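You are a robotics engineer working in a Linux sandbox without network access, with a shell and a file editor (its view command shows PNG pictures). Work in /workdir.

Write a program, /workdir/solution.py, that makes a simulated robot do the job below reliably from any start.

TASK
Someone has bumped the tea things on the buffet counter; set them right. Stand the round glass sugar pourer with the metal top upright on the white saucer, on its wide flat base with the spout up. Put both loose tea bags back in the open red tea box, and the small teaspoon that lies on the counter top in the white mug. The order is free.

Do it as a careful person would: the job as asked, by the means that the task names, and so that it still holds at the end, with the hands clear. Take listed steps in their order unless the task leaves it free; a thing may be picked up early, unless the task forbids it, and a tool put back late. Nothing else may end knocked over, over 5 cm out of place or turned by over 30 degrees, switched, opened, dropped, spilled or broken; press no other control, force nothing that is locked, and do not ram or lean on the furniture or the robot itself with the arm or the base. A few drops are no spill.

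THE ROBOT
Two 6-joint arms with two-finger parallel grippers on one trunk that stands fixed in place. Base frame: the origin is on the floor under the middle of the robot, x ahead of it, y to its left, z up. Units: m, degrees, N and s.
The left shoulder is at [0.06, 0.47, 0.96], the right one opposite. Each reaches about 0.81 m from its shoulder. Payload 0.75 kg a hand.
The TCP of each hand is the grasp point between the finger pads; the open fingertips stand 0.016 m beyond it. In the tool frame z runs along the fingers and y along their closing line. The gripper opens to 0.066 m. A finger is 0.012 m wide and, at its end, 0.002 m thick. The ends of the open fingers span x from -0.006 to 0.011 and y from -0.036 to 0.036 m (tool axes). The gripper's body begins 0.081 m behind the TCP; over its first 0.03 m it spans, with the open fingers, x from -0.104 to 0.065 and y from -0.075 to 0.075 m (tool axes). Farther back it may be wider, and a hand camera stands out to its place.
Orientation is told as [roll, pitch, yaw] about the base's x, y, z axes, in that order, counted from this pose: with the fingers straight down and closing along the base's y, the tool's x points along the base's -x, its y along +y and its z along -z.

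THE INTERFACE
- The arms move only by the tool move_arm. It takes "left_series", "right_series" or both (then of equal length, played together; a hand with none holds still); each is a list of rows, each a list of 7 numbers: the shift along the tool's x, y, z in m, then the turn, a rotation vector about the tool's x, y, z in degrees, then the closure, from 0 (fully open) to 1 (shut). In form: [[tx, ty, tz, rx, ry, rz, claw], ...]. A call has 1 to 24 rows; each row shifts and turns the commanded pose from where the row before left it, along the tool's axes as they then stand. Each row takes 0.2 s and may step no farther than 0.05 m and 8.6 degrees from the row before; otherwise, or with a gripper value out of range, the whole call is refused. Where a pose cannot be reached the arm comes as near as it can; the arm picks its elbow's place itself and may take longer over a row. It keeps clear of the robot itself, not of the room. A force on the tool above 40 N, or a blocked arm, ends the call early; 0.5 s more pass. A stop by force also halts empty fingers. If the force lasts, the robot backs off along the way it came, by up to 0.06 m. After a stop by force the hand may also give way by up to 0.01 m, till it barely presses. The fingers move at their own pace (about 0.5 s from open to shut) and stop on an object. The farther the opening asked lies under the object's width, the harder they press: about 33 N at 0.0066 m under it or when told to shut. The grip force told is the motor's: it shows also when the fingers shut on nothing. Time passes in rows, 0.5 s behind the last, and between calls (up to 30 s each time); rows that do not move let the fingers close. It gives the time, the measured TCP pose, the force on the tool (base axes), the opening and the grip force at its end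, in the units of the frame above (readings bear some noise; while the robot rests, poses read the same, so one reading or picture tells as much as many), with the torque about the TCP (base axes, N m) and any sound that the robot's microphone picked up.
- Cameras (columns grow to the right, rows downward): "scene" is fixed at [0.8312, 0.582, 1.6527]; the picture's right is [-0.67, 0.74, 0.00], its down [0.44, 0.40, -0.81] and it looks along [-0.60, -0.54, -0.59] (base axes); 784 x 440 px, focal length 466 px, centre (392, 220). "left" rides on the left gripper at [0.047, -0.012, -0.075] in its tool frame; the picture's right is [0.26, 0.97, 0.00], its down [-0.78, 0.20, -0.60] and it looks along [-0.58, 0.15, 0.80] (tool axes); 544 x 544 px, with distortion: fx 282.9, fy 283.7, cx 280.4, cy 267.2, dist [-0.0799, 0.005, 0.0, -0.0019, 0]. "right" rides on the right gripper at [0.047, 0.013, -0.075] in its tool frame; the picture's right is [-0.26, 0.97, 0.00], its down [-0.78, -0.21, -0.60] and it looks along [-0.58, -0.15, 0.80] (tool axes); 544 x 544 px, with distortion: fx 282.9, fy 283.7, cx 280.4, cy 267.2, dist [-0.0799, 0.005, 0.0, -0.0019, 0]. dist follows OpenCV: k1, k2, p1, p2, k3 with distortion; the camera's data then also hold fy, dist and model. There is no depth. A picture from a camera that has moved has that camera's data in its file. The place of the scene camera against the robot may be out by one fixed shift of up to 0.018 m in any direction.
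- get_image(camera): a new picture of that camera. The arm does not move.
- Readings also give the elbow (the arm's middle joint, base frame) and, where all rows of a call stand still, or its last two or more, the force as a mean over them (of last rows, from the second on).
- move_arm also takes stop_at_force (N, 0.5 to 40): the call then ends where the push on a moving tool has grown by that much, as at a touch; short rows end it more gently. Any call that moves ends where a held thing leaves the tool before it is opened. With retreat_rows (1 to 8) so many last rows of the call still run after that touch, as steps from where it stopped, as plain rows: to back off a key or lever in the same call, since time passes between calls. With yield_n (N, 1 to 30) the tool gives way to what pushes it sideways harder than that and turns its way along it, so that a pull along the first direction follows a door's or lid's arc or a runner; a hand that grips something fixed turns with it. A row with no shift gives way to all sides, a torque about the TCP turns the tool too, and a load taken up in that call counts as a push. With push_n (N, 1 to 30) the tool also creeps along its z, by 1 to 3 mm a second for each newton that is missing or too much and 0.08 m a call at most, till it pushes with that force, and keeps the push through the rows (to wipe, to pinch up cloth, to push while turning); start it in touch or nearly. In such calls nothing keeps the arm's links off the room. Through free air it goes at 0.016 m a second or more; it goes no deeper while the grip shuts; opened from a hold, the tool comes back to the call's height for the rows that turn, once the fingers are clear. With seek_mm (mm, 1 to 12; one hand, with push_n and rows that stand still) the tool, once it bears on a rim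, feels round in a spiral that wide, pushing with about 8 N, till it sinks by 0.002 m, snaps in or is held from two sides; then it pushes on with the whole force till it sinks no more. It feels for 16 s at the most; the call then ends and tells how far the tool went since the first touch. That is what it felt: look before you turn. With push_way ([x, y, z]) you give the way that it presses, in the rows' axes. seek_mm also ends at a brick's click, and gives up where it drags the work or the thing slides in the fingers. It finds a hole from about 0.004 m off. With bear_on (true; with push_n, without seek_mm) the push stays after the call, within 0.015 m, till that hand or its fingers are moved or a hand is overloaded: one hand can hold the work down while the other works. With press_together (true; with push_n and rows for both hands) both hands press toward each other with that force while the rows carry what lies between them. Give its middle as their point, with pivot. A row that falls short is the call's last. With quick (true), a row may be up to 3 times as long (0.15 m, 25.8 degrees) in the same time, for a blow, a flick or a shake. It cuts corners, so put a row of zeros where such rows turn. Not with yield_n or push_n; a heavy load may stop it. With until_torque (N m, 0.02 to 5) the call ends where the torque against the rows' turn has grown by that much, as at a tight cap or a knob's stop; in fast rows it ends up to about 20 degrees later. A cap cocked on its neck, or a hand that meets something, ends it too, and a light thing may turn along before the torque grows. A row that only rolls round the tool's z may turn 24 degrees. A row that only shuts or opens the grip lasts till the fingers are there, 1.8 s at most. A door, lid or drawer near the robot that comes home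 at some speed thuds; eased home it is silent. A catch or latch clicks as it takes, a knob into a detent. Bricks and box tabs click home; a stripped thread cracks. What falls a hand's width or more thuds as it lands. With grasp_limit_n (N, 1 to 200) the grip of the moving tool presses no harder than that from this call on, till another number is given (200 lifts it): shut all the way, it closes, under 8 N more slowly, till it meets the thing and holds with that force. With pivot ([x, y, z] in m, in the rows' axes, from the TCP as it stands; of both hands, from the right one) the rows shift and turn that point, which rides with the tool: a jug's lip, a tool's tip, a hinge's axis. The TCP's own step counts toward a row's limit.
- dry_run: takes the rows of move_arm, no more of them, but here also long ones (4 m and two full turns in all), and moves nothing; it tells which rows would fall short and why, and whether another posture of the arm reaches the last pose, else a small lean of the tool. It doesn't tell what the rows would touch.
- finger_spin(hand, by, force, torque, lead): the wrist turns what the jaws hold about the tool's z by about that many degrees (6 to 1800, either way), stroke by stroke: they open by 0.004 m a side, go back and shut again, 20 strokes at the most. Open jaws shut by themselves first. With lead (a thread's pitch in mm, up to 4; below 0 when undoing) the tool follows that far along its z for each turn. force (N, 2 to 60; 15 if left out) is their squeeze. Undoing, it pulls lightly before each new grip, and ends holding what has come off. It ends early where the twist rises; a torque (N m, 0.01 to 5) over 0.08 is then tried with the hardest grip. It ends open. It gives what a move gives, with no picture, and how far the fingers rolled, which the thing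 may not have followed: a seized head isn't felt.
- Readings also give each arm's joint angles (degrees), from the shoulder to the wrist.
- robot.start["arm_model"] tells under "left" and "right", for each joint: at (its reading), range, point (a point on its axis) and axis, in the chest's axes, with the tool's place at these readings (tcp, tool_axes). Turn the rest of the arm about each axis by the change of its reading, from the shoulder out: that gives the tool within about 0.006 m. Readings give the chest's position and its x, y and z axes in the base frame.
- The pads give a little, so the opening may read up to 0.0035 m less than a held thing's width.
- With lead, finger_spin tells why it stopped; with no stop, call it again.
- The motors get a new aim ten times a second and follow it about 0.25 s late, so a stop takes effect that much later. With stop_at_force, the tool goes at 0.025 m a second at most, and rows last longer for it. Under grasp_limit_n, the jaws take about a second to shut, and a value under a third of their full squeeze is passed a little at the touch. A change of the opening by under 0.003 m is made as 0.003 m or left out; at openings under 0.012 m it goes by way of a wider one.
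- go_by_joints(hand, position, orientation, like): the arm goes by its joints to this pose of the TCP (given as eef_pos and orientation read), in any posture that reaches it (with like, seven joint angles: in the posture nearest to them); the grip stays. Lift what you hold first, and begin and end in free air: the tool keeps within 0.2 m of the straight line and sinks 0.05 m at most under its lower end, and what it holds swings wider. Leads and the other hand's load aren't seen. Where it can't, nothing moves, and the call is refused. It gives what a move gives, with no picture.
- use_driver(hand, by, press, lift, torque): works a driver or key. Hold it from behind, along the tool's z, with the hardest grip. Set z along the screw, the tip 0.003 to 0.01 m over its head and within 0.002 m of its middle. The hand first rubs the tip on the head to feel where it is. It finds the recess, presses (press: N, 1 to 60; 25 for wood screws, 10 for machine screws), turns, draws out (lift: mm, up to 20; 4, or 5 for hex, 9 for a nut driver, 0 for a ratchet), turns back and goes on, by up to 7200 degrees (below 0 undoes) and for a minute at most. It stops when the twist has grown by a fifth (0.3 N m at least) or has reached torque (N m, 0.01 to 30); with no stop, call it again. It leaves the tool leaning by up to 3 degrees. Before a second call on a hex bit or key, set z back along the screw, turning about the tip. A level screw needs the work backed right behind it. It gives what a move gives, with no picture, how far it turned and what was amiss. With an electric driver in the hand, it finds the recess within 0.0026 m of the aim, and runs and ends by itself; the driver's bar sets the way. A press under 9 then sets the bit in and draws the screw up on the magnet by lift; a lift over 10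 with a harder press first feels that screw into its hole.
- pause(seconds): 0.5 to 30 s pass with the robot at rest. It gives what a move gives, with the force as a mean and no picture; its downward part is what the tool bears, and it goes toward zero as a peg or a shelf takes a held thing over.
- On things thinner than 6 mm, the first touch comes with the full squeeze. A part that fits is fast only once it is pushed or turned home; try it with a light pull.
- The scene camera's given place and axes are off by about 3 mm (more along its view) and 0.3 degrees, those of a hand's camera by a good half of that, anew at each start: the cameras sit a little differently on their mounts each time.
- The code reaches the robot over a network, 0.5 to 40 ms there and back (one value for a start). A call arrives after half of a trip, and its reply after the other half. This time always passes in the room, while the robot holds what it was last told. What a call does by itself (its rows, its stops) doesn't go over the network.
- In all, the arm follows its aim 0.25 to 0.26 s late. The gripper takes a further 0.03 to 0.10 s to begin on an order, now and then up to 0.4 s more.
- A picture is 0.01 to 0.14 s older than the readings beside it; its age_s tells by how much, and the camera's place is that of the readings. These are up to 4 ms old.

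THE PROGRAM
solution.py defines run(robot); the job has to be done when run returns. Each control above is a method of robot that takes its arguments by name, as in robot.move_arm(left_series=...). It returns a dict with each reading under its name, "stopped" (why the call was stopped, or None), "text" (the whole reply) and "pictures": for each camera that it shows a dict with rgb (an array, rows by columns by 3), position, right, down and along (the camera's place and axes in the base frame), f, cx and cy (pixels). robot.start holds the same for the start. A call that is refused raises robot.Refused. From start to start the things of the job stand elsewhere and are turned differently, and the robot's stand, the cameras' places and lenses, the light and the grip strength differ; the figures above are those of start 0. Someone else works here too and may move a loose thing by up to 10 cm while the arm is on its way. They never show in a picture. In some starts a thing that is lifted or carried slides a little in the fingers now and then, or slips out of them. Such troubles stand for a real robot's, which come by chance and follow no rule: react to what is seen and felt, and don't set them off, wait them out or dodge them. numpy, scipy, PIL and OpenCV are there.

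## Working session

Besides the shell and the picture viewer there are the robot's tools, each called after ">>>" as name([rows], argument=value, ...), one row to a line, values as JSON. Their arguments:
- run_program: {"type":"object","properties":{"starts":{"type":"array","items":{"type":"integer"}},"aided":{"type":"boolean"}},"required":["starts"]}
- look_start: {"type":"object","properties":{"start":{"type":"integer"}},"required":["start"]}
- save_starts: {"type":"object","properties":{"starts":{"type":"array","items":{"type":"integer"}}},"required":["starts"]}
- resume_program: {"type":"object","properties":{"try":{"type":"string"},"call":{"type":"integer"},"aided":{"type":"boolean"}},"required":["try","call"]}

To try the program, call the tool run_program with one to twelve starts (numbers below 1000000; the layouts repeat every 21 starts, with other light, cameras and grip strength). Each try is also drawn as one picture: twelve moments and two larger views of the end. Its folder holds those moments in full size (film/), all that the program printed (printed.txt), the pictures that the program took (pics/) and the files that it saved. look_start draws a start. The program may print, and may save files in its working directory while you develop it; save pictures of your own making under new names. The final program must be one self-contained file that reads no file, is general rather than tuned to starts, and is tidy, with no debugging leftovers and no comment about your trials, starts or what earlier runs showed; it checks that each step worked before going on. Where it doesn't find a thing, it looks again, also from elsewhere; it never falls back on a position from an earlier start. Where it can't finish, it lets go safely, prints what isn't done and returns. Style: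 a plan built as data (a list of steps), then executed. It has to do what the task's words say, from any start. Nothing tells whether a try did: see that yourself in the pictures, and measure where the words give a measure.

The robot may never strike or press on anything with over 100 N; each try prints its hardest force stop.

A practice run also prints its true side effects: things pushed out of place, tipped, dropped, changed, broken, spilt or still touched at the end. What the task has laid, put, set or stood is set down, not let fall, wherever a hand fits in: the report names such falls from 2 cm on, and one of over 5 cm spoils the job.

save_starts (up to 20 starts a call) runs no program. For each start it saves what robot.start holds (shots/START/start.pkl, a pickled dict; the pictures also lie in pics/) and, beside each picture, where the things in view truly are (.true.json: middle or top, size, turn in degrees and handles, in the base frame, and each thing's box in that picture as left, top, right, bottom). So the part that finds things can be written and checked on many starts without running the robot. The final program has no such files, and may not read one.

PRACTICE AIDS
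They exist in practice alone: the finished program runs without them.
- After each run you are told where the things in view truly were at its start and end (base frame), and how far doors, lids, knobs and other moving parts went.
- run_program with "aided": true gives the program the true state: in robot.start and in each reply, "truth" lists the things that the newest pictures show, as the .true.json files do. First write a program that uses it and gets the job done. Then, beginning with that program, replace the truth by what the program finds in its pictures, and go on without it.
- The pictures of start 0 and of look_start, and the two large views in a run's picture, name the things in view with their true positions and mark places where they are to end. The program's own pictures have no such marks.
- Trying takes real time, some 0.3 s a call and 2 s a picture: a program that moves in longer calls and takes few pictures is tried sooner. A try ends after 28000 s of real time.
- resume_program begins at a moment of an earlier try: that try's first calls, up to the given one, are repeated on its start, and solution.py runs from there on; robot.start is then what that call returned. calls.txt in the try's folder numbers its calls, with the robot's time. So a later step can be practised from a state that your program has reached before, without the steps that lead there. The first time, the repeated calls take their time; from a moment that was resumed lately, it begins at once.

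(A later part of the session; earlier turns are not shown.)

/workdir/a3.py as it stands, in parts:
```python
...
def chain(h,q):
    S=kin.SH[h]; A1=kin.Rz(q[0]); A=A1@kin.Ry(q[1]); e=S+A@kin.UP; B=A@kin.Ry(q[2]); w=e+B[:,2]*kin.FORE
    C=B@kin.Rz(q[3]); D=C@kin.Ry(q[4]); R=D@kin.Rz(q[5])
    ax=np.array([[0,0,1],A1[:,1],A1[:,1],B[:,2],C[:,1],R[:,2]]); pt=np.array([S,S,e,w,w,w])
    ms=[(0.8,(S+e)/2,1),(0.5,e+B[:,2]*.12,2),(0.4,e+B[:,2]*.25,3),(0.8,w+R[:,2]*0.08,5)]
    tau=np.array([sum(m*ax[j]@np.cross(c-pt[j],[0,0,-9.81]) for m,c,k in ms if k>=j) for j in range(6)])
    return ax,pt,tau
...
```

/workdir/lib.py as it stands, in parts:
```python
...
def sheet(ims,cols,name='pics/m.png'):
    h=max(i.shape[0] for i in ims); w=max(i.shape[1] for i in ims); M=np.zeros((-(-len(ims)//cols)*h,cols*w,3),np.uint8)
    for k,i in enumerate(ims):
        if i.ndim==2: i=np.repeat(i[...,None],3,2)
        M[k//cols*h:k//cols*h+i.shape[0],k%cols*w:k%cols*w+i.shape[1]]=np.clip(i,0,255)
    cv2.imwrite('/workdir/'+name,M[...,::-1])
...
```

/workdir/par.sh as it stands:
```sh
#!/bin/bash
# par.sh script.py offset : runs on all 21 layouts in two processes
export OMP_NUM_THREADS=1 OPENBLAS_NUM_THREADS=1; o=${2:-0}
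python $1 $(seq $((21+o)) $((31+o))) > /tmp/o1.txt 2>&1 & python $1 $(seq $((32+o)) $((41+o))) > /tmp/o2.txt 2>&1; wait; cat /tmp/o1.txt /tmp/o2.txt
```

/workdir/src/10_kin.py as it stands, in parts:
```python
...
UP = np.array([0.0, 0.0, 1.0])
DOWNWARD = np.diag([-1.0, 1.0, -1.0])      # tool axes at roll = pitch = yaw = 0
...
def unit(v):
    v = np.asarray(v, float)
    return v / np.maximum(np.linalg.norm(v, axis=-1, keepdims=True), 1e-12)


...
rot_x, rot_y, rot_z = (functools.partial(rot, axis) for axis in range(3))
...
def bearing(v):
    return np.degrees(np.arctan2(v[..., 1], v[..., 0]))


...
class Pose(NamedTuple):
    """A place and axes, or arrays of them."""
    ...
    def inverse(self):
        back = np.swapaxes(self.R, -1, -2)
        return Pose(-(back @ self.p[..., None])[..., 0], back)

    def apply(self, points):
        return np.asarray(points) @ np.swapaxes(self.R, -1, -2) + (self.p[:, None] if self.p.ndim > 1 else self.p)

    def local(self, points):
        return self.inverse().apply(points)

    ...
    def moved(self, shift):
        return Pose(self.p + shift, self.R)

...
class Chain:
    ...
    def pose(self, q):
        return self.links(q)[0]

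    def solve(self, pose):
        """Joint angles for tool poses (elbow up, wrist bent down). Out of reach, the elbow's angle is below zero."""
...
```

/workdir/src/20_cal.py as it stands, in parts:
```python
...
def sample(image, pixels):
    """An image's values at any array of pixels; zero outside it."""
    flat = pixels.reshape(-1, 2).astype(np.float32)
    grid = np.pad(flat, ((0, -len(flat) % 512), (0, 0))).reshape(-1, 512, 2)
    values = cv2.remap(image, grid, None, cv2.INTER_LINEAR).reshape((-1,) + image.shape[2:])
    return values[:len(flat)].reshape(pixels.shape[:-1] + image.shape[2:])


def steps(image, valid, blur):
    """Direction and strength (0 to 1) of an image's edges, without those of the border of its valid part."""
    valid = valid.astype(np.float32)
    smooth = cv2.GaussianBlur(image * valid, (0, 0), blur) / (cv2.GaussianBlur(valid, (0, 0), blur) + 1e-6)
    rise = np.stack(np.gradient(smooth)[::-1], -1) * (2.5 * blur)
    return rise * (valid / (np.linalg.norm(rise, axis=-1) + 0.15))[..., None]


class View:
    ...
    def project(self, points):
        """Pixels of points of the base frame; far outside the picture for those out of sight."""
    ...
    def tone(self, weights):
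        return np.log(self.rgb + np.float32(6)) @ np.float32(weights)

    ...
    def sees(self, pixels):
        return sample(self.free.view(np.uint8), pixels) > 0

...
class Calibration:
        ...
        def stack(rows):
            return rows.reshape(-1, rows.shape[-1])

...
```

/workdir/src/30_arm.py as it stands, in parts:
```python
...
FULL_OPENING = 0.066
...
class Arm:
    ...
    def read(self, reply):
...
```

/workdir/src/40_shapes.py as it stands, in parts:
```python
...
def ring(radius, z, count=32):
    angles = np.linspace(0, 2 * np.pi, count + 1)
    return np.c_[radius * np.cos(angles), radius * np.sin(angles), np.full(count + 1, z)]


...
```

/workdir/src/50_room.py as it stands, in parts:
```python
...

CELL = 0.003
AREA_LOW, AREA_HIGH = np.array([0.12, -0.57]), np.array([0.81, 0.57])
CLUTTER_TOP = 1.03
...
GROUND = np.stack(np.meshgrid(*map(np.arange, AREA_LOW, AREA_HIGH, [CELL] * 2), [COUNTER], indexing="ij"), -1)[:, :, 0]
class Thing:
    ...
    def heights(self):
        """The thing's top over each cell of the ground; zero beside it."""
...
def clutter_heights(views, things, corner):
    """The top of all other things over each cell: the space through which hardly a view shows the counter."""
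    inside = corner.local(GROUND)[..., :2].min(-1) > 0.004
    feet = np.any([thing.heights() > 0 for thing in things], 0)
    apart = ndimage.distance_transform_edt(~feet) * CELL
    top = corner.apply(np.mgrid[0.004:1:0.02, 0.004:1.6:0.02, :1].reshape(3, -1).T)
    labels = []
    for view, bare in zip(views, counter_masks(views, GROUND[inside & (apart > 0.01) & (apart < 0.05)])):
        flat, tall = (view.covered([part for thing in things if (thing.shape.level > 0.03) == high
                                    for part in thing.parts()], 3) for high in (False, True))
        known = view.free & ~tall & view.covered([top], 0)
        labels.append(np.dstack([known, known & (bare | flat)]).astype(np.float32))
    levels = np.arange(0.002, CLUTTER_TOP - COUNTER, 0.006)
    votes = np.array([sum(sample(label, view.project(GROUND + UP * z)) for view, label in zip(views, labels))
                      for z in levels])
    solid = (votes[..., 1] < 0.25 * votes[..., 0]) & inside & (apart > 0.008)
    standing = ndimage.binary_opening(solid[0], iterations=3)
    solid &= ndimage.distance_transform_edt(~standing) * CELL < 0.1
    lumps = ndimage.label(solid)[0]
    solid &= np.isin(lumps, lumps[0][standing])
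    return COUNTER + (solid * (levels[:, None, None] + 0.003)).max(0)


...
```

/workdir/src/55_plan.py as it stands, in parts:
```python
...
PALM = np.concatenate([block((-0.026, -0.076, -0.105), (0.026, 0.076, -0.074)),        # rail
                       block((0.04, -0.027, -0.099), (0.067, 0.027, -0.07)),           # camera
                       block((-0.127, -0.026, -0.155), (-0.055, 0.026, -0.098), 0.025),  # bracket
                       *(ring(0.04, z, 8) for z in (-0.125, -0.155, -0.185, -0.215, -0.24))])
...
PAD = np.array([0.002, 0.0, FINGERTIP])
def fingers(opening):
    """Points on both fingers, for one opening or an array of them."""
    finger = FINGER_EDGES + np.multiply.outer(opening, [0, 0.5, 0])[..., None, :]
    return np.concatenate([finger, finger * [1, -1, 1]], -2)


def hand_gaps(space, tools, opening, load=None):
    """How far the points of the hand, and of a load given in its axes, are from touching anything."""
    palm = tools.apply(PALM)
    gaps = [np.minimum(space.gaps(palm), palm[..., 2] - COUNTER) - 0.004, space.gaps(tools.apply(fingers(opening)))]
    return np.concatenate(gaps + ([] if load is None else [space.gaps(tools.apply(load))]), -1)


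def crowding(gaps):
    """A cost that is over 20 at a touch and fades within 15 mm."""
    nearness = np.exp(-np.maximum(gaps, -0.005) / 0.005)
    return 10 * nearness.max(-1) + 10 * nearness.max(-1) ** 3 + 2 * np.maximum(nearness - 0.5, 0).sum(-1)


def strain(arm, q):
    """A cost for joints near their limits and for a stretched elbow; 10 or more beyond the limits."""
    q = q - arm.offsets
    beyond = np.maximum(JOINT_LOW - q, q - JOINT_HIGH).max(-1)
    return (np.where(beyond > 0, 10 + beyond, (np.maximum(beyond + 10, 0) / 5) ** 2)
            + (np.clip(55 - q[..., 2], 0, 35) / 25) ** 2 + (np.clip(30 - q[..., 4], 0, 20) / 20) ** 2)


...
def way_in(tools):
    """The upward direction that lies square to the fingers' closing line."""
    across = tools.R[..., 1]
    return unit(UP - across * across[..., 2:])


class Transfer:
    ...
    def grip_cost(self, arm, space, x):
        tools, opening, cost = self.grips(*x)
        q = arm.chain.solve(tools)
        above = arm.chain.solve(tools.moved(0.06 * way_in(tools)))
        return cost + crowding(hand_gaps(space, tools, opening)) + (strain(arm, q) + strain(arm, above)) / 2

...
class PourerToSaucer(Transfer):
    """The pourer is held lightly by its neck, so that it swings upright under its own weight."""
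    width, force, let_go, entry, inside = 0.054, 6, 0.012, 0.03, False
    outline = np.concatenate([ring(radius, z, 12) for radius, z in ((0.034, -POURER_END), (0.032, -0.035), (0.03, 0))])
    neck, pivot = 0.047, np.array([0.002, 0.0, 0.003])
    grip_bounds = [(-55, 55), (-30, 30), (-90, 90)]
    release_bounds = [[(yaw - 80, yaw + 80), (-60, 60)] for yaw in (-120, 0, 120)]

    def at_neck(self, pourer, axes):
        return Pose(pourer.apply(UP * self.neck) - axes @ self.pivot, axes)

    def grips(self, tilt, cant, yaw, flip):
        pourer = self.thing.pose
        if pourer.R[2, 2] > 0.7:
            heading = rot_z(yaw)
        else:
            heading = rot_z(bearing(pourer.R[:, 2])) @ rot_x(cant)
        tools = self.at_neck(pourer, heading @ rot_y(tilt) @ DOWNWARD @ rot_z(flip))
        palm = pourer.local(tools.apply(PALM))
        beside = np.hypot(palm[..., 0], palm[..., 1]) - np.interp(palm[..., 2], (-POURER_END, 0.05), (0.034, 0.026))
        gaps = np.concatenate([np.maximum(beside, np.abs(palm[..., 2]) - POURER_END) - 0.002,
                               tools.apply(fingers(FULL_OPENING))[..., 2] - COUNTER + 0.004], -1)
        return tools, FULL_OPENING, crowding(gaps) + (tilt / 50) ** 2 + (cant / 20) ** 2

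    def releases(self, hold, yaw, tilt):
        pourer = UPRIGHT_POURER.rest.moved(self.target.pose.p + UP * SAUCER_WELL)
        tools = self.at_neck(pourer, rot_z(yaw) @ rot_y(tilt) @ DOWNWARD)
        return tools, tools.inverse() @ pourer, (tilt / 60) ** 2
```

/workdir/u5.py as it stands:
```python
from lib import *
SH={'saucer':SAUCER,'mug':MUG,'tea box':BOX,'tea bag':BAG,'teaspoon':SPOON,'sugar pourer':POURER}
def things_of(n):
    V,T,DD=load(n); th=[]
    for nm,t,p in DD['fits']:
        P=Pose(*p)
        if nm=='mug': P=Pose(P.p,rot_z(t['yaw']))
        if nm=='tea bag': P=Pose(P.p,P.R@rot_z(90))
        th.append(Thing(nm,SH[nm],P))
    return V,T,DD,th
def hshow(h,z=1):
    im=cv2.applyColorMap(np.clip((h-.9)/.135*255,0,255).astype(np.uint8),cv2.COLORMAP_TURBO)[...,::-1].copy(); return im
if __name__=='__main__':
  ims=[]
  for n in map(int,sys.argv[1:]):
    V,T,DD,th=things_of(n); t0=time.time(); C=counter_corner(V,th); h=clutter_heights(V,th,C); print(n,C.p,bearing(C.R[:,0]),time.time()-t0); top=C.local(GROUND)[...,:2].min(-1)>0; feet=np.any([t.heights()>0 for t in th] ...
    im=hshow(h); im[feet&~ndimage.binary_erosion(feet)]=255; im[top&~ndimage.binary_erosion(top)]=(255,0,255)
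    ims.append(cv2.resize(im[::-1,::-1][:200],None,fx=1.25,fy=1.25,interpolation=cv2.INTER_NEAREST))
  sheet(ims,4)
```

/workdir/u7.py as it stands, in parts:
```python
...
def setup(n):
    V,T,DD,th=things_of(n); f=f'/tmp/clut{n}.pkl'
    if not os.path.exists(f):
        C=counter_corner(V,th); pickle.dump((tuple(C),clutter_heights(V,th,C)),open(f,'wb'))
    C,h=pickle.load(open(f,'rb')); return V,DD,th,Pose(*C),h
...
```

```bash
cd /workdir && cat > u8.py <<'E'
from u7 import *
ims=[]
for n in map(int,sys.argv[1:]):
    V,DD,th,C,h=setup(n); P=[t for t in th if t.name=='sugar pourer'][0].pose; c=P.apply(UP*.04)
    sc=[(unit(v.pose.p-c)[2]-(0 if v.sees(v.project(c+ring(.05,0))).all() else 1),k) for k,v in enumerate(V)]
    xs=np.arange(.14,-.14,-.0007); G=np.stack(np.broadcast_arrays(c[0]+xs[:,None],c[1]+xs,.93),-1)
    for s,k in sorted(sc)[::-1][:3]:
        G[...,2]=.93; ims.append(sample(V[k].rgb,V[k].project(G)))
    H=np.max([h]+[t.heights() for t in th],0); ij=np.round((G[...,:2]-AREA_LOW)/CELL).astype(int).clip(0,[H.shape[0]-1,999]); ims.append(hshow(H[ij[...,0],ij[...,1]]))
sheet(ims,4)
E
python u8.py 129 136 124 132
```

```text
(no output)
```

View /workdir/pics/m.png

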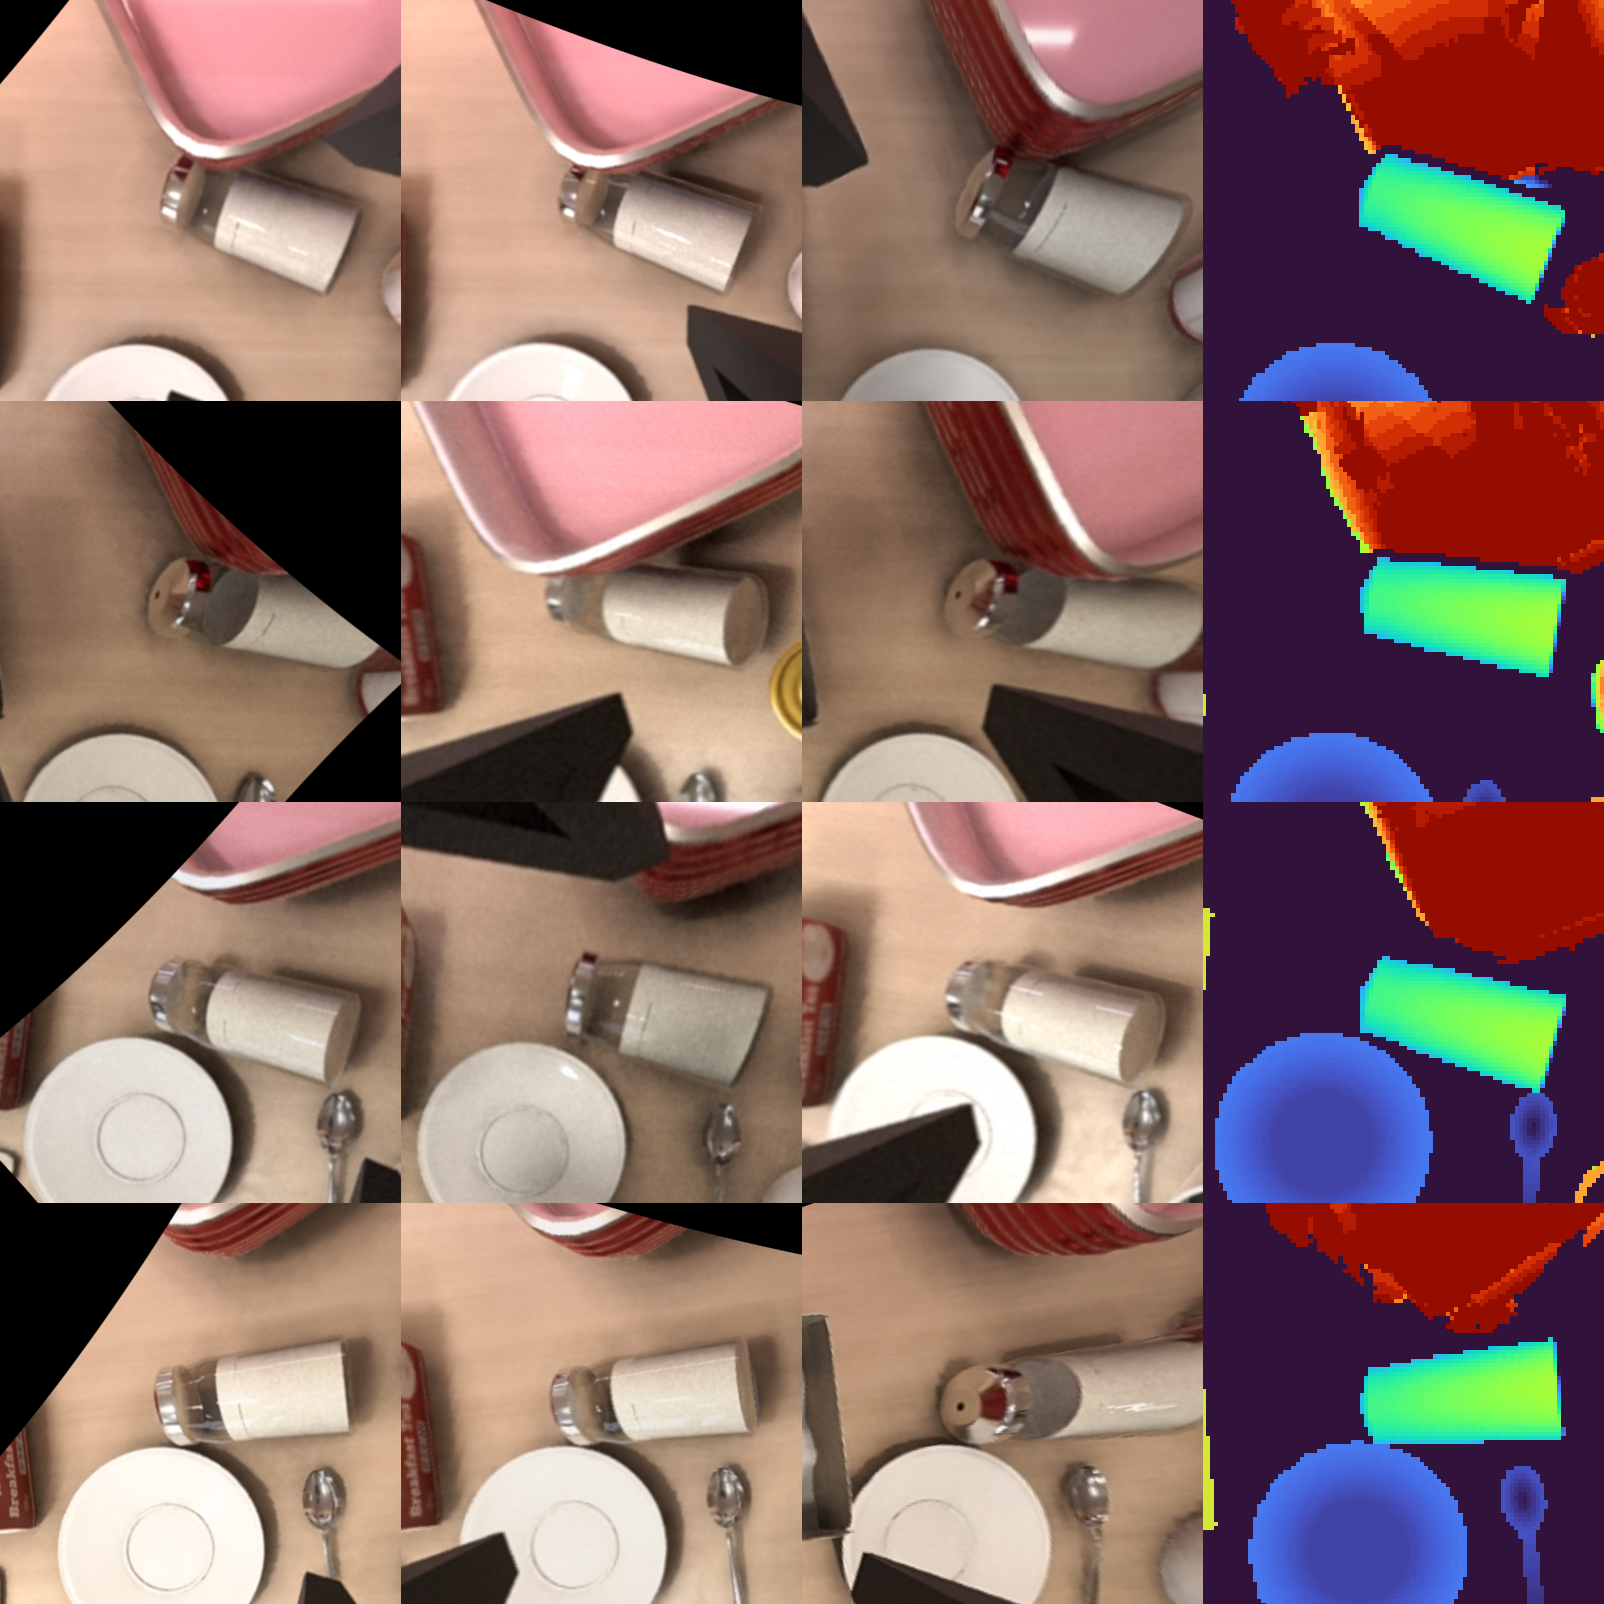

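```bash
cd /workdir
python - <<'E'
s=open('/workdir/src/50_room.py').read()
s=s.replace("votes[..., 1] < 0.25 * votes[..., 0]","votes[..., 1] < np.minimum(0.25 * votes[..., 0], VOTES)")
s=s.replace("CELL = 0.003","VOTES = 0.7\nCELL = 0.003")
open('/workdir/src/50_room.py','w').write(s)
E
python u5.py 121 123 124 126 127 129 130 132 134 136 138 141 > /tmp/o.txt
```

```text
(no output)
```

View /workdir/pics/m.png

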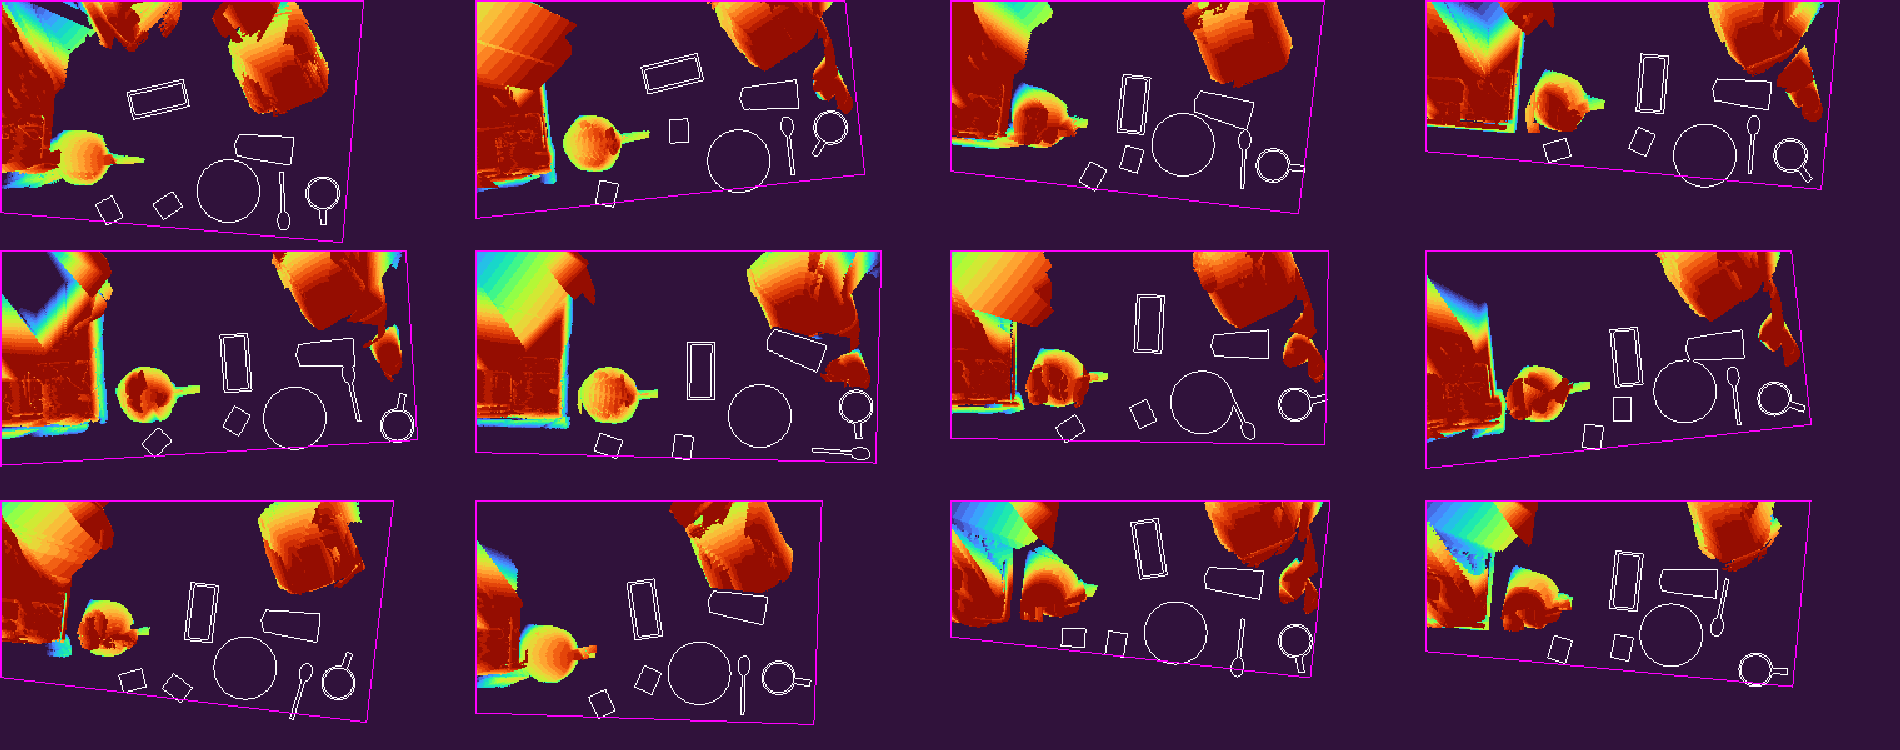

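```bash
cd /workdir && sed -i 's/np.minimum(0.25 \* votes\[..., 0\], VOTES)/0.25 * votes[..., 0]/; /^VOTES/d' src/50_room.py && cat > u9.py <<'E'
from u7 import *
ims=[]
for n in map(int,sys.argv[1:]):
    V,DD,th,C,h=setup(n); t0=time.time(); levels=np.arange(0.002,0.14,0.005); out=[]
    tones={v:cv2.GaussianBlur(np.dstack([v.tone(BRIGHT),v.tone(PALE)*.7]),(0,0),1.0) for v in V}
    for z in levels:
        F=0;S=0
        for v in V:
            px=v.project(GROUND+UP*z); s=v.sees(px); t=sample(tones[v],px); ray=unit(v.pose.p-GROUND-UP*z)[...,2]; w=np.float32(s*np.clip(ray*1.3,0,1))
            F=F+np.concatenate([steps(t[...,k],s,1.0) for k in (0,1)],-1)*w[...,None]; S=S+w
        out.append(np.linalg.norm(F,axis=-1)/(S+2.5))
    out=np.array(out); out=ndimage.gaussian_filter(out,(0,1,1)); best=out.max(0); z=levels[out.argmax(0)]+.9; print(time.time()-t0)
    im=hshow(z)*np.clip((best-.25)/.2,0,1)[...,None]
    ims+=[cv2.resize(a[::-1,::-1][:190,30:340].astype(np.uint8),None,fx=2,fy=2,interpolation=cv2.INTER_NEAREST) for a in (im,)]
sheet(ims,3)
E
python u9.py 121 124 126 129 132 136 138 141 127
```

```text
5.9820451736450195
5.9532763957977295
5.953354835510254
5.690901041030884
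5.175865411758423
5.368610620498657
5.788347244262695
5.606755495071411
5.799289703369141
```

View /workdir/pics/m.png

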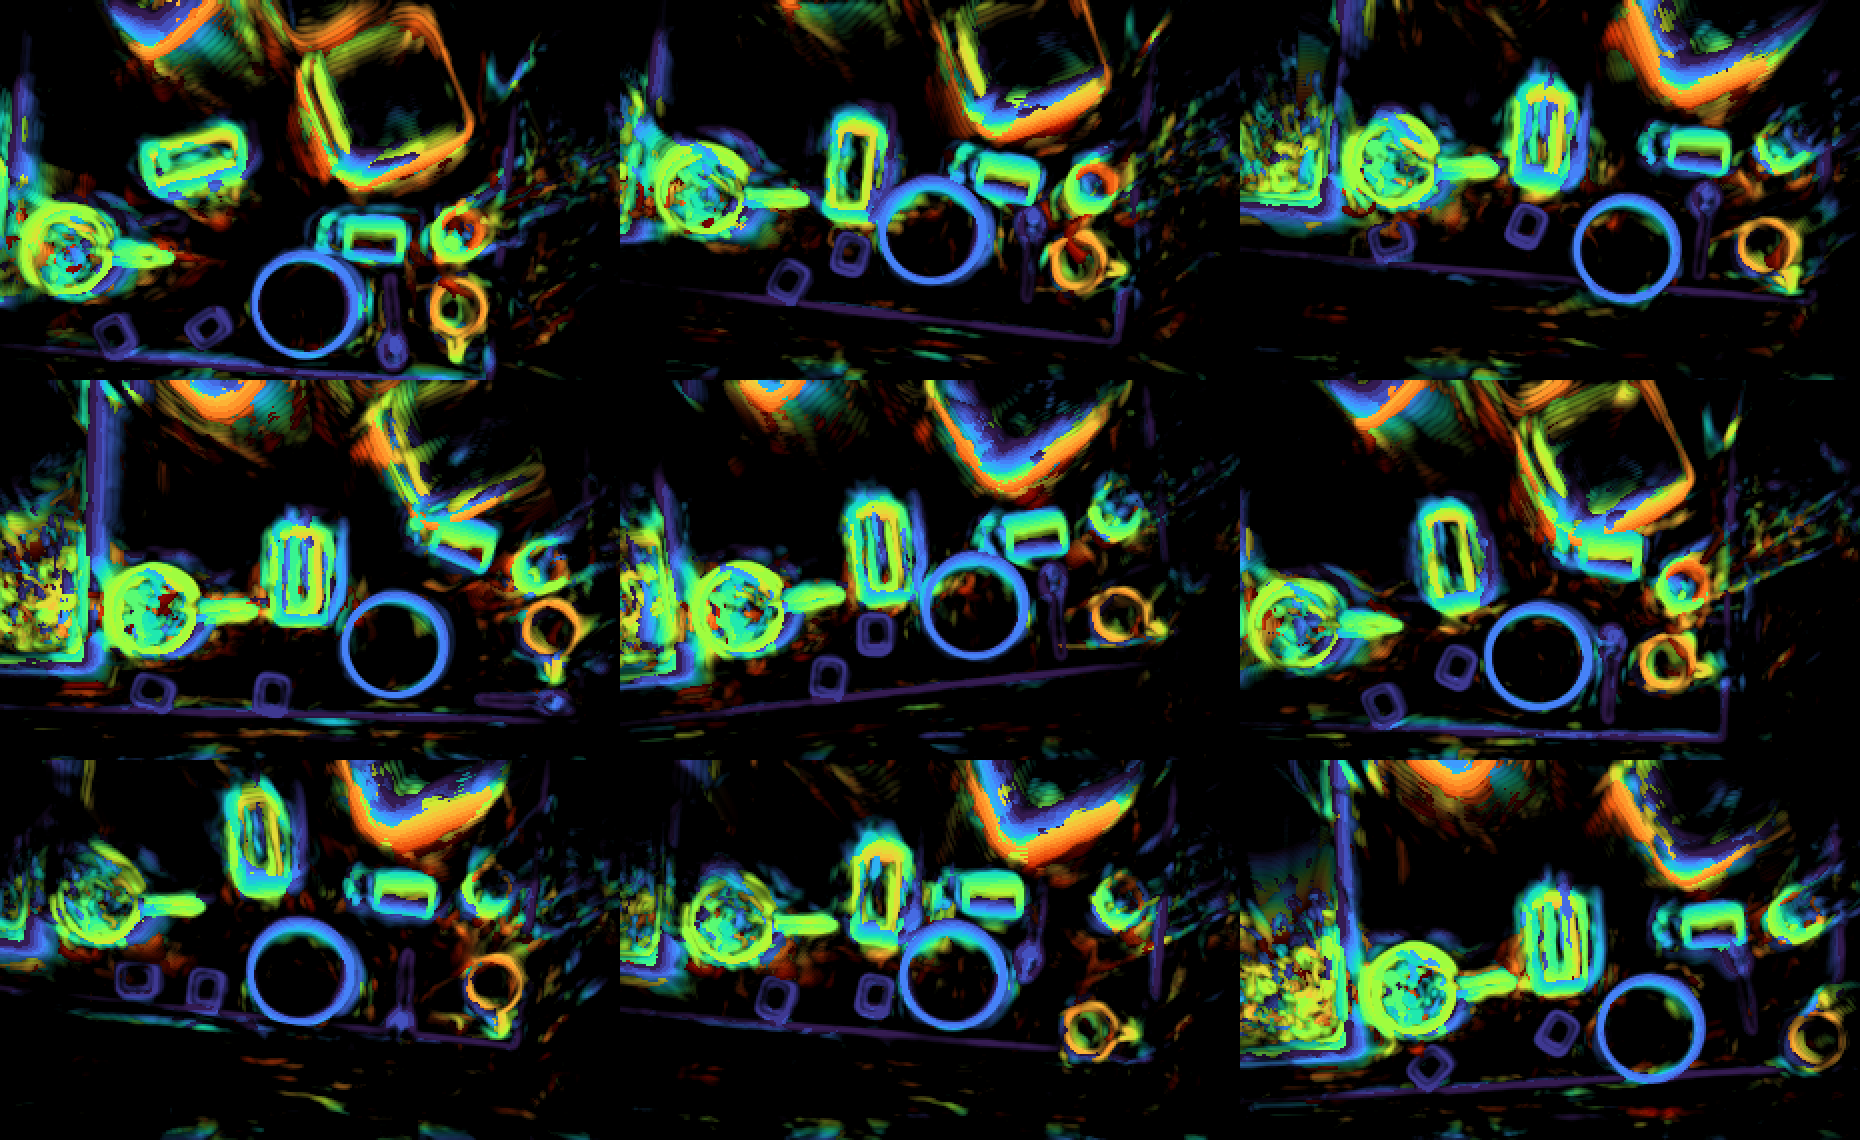

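```bash
cd /workdir && python - <<'E'
s=open('/workdir/src/50_room.py').read()
s=s.replace('''    return COUNTER + (solid * (levels[:, None, None] + 0.003)).max(0)
''','''    heights = COUNTER + (solid * (levels[:, None, None] + 0.003)).max(0)
    overhang = solid.any(0) & (ndimage.distance_transform_edt(~standing) * CELL > 0.025)
    return np.where(overhang, CLUTTER_TOP, heights)
''')
open('/workdir/src/50_room.py','w').write(s)
s=open('/workdir/src/55_plan.py').read()
a=s.index('    neck, pivot ='); 
s=s[:a]+'''    grip_bounds = [(0.043, 0.056), (-60, 60), (-48, 48), (0.003, 0.013), (-90, 90)]
    release_bounds = [[(yaw - 80, yaw + 80), (-60, 60)] for yaw in (-120, 0, 120)]

    def grips(self, along, tilt, cant, depth, yaw, flip):
        pourer = self.thing.pose
        heading = rot_z(yaw) if pourer.R[2, 2] > 0.7 else rot_z(bearing(pourer.R[:, 2])) @ rot_x(cant)
        axes = heading @ rot_y(tilt) @ DOWNWARD @ rot_z(flip)
        tools = Pose(pourer.apply(np.multiply.outer(along, UP)), axes) @ LEVEL.moved(np.multiply.outer(depth, UP) - PAD)
        palm = pourer.local(tools.apply(PALM))
        beside = np.hypot(palm[..., 0], palm[..., 1]) - np.interp(palm[..., 2], (-POURER_END, 0.05), (0.034, 0.026))
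        gaps = np.concatenate([np.maximum(beside, np.abs(palm[..., 2]) - POURER_END) - 0.002,
                               tools.apply(fingers(FULL_OPENING))[..., 2] - COUNTER + 0.008], -1)
        return tools, FULL_OPENING, (crowding(gaps) + (tilt / 50) ** 2 + (cant / 20) ** 2
                                     + ((along - 0.047) / 0.008) ** 2 + ((0.013 - depth) / 0.006) ** 2)

    def releases(self, hold, yaw, tilt):
        """The fingers turn about the point where they cross the pourer's axis."""
        pourer = UPRIGHT_POURER.rest.moved(self.target.pose.p + UP * SAUCER_WELL)
        along = ((PAD - hold.p) * hold.R[..., 2]).sum(-1)
        pivot = hold.p + hold.R[..., 2] * along[..., None]
        tools = Pose(pourer.apply(np.multiply.outer(along, UP)), rot_z(yaw) @ rot_y(tilt) @ DOWNWARD) @ LEVEL.moved(-pivot)
        return tools, tools.inverse() @ pourer, (tilt / 60) ** 2
'''
s=s.replace('''        above = arm.chain.solve(tools.moved(0.06 * way_in(tools)))
        return cost + crowding(hand_gaps(space, tools, opening)) + (strain(arm, q) + strain(arm, above)) / 2''','''        above = tools.moved(0.04 * way_in(tools))
        gaps = np.minimum(hand_gaps(space, tools, opening), hand_gaps(space, above, opening))
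        return cost + crowding(gaps) + (strain(arm, q) + strain(arm, arm.chain.solve(above))) / 2''')
open('/workdir/src/55_plan.py','w').write(s)
E
rm /tmp/clut*; K=bp ./par.sh u7.py 100 | cut -c1-100
```

```text
121 b l c3.2 gap 21 11 x -11 -28 0 66 180 y -1 -6 4 92 68 -0 el 70 69 6s
121 b l c3.4 gap 39 11 x 11 28 1 66 0 y 6 -7 4 -90 -68 1 el 134 70 5s
121 p r c5.1 gap 5 99 x 44 -14 -9 10 2 0 y 80 -23 el 50 57 3s
121 p l c3.6 gap 11 92 x 45 54 13 11 51 180 y -103 -17 el 55 59 5s
122 b l c3.5 gap 26 13 x 14 31 -1 66 0 y -5 -6 4 -89 -73 0 el 122 88 5s
122 b l c3.6 gap 26 12 x 10 31 0 66 0 y -5 -7 5 -89 -68 0 el 148 85 5s
122 p r c2.1 gap 18 80 x 47 -17 -16 11 -72 0 y 86 -24 el 46 57 2s
122 p l c2.1 gap 14 78 x 47 4 -12 10 -2 180 y -76 -3 el 41 59 5s
123 b l c4.9 gap 15 14 x 18 31 -1 66 0 y 8 -6 4 -98 -83 -4 el 73 50 5s
123 b l c4.3 gap 35 12 x 19 21 0 66 0 y 15 -6 4 -99 -76 -1 el 130 51 4s
123 p r c3.6 gap 18 101 x 47 -2 -25 10 53 0 y 74 -19 el 39 60 2s
123 p l c10.5 gap 9 66 x 56 53 -24 5 44 180 y -83 -45 el 27 55 4s
124 b l c5.4 gap 19 9 x 8 35 -2 66 180 y 11 11 14 72 -50 21 el 107 55 4s
124 b l c4.9 gap 27 8 x 16 32 -0 66 0 y -11 7 5 83 -56 20 el 131 54 5s
124 p r c11.2 gap 4 92 x 43 -19 -21 4 47 0 y 62 -34 el 41 54 3s
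124 p l c30.0 gap 0 71 x 46 32 -32 6 10 180 y -79 -35 el 31 55 5s
125 b l c7.2 gap 11 9 x -11 -24 -2 65 0 y 1 12 18 -106 46 -19 el 52 58 5s
125 b l c4.8 gap 26 8 x 11 32 -37 66 0 y -20 6 5 87 -58 17 el 130 53 4s
125 p r c3.2 gap 16 100 x 47 -17 -21 10 78 0 y 73 -29 el 43 57 2s
125 p l c3.9 gap 14 89 x 44 44 -18 13 23 180 y -97 -22 el 35 57 4s
126 b l c8.9 gap 23 6 x 18 40 1 64 180 y 30 7 12 124 -82 14 el 93 53 4s
126 b l c165.4 gap -4 8 x 20 40 -4 62 0 y 26 9 24 108 -72 39 el 119 53 4s
126 p r c4.1 gap 15 101 x 47 2 -27 9 1 0 y 60 -13 el 42 60 2s
126 p l c75.6 gap 5 106 x 51 37 -41 3 -64 180 y -53 -48 el -30 52 3s
127 b l c7.1 gap 27 10 x 17 38 -0 66 180 y -2 -12 22 -111 -50 40 el 92 52 4s
127 b l c7.6 gap 26 10 x 19 34 0 65 180 y -4 -12 21 -114 -47 38 el 134 52 4s
127 p r c2.5 gap 15 98 x 48 11 -19 10 9 0 y 114 1 el 47 59 2s
127 p l c69.9 gap 4 79 x 48 51 -33 8 -54 180 y -57 -53 el -24 55 4s
128 b l c3.2 gap 21 9 x -14 -18 -0 66 0 y -4 -7 4 89 62 1 el 83 58 4s
128 b l c2.9 gap 33 13 x 18 26 -0 66 0 y -6 -7 4 -91 -72 0 el 120 59 4s
128 p r c4.3 gap 18 100 x 45 -19 -24 10 30 0 y 79 -38 el 34 55 3s
128 p l c1.0 gap 19 93 x 47 34 -1 12 16 180 y -85 -11 el 53 64 5s
129 b l c5.4 gap 21 9 x 17 41 -1 66 180 y -2 -9 7 -105 -57 28 el 106 53 5s
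129 b l c7.9 gap 7 11 x 20 49 2 66 180 y -1 -9 7 -106 -61 29 el 94 55 5s
129 p r c11.0 gap 6 102 x 43 -6 -37 3 -10 0 y 32 -10 el 63 65 3s
129 p l c80.0 gap 6 63 x 46 30 -48 3 -77 180 y -73 -49 el -36 52 5s
130 b l c4.9 gap 19 9 x 17 14 -0 65 0 y 11 -6 6 -71 -76 6 el 75 46 5s
130 b l c7.6 gap 12 10 x 20 36 -2 60 0 y -17 -4 8 -64 -85 1 el 138 49 5s
130 p r c5.6 gap 13 80 x 47 -46 -31 8 -50 180 y -117 25 el 41 58 2s
130 p l c20.2 gap 3 91 x 56 45 -30 3 51 180 y -73 -38 el 24 51 5s
131 b l c3.3 gap 24 10 x 4 33 -0 65 0 y 6 -7 5 -87 -63 1 el 134 90 5s
131 b l c3.4 gap 44 11 x 15 26 -0 65 0 y 13 -7 4 -85 -66 -9 el 150 86 4s
131 p r c3.7 gap 24 100 x 46 -19 -22 10 -69 0 y 79 -31 el 36 56 2s
131 p l c0.9 gap 20 94 x 48 32 -1 12 11 180 y -93 -11 el 68 75 5s
132 b l c5.2 gap 15 10 x 14 19 0 66 0 y 21 -9 10 -79 -65 -7 el 83 49 6s
132 b l c4.9 gap 53 11 x 20 18 0 63 0 y 18 -10 8 -78 -68 -12 el 111 49 6s
132 p r c20.3 gap 1 98 x 45 -6 -22 6 16 0 y 72 -27 el 36 55 3s
132 p l c32.8 gap 0 52 x 45 51 -26 5 6 180 y -75 -46 el 27 52 5s
133 b l c3.5 gap 30 12 x 10 31 0 66 0 y 5 -7 4 -91 -67 -0 el 119 66 5s
133 b l c3.1 gap 31 11 x 9 31 0 66 0 y 10 -7 4 -92 -66 1 el 123 65 5s
133 p r c12.6 gap 3 94 x 43 -24 -11 3 -21 0 y 73 -34 el 38 58 3s
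133 p l c8.7 gap 4 53 x 43 47 0 6 -60 0 y 93 26 el 47 60 6s
134 b l c4.5 gap 28 8 x 10 27 0 65 0 y -29 5 4 96 -64 13 el 82 51 5s
134 b l c6.8 gap 13 11 x 20 46 -2 66 180 y 6 8 5 76 -65 24 el 134 58 4s
134 p r c2.5 gap 12 97 x 46 -7 -16 10 -42 0 y 70 -23 el 48 58 2s
134 p l c11.7 gap 4 81 x 46 47 -18 3 -0 180 y -88 -35 el 30 58 4s
135 b l c3.4 gap 17 11 x 7 29 1 66 0 y 5 -7 5 -90 -65 -2 el 89 62 4s
135 b l c3.1 gap 34 11 x 10 30 -61 66 0 y 6 -8 4 -89 -66 -2 el 141 62 5s
135 p r c28.1 gap 0 40 x 43 -17 -22 5 -35 180 y -107 35 el 34 54 2s
135 p l c7.5 gap 5 83 x 43 52 5 7 65 180 y -76 -26 el 41 56 5s
136 b l c2.9 gap 24 12 x 11 29 -0 66 0 y -2 -7 4 -92 -68 -0 el 116 66 4s
136 b l c3.1 gap 55 12 x 15 22 0 65 0 y 12 -6 4 -91 -70 -0 el 125 69 5s
136 p r c12.3 gap 6 83 x 43 -15 -40 3 -47 0 y 55 -30 el 49 59 2s
136 p l c12.2 gap 6 94 x 51 8 -39 3 -41 0 y 107 20 el 41 60 4s
137 b l c3.6 gap 16 10 x -10 -29 -1 66 180 y 18 -7 5 95 63 -0 el 66 58 4s
137 b l c3.3 gap 27 10 x 7 32 0 65 0 y 22 -7 4 -83 -66 1 el 118 57 4s
137 p r c27.7 gap 0 98 x 43 -16 -19 8 14 0 y 68 -30 el 43 58 2s
137 p l c14.8 gap 3 78 x 44 54 -3 3 32 180 y -77 -32 el 33 54 4s
138 b l c5.9 gap 34 8 x 19 23 2 65 0 y -18 -6 6 -65 -81 3 el 100 45 4s
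138 b l c7.5 gap 8 8 x -19 -26 -2 65 180 y -13 -5 5 117 84 -4 el 67 48 4s
138 p r c6.5 gap 15 102 x 46 -18 -32 8 -71 0 y 61 -44 el 35 55 2s
138 p l c48.1 gap 1 102 x 45 32 -44 3 -34 180 y -47 -32 el -8 55 4s
139 b l c3.0 gap 23 11 x 9 31 -1 65 0 y 3 -7 4 -89 -67 -0 el 122 83 4s
139 b l c3.1 gap 44 10 x 11 26 -0 66 0 y 4 -7 4 -90 -64 -3 el 144 82 5s
139 p r c24.0 gap 1 89 x 43 -25 -40 5 -14 0 y 69 -52 el 28 54 2s
139 p l c3.0 gap 10 93 x 45 44 7 11 -37 180 y -102 -16 el 54 60 5s
140 b l c3.7 gap 19 12 x 17 25 -0 65 180 y -13 -7 4 -90 -71 0 el 131 74 5s
140 b l c2.9 gap 26 13 x 17 25 -1 66 0 y -14 -6 4 -90 -72 -0 el 144 75 5s
140 p r c9.6 gap 16 101 x 43 -24 -38 5 -80 0 y 68 -48 el 31 52 2s
140 p l c0.7 gap 21 95 x 47 27 -2 12 -4 0 y 62 4 el 64 76 4s
141 b l c7.1 gap 22 9 x 15 38 0 66 180 y 4 11 20 70 -48 39 el 98 52 5s
141 b l c7.2 gap 29 9 x 19 37 -1 64 180 y 0 10 16 70 -49 38 el 124 50 5s
141 p r c8.9 gap 6 42 x 43 -33 -27 6 -60 180 y -111 35 el 33 57 3s
141 p l c33.3 gap 1 77 x 56 11 -47 6 6 0 y 112 43 el 25 55 6s
```

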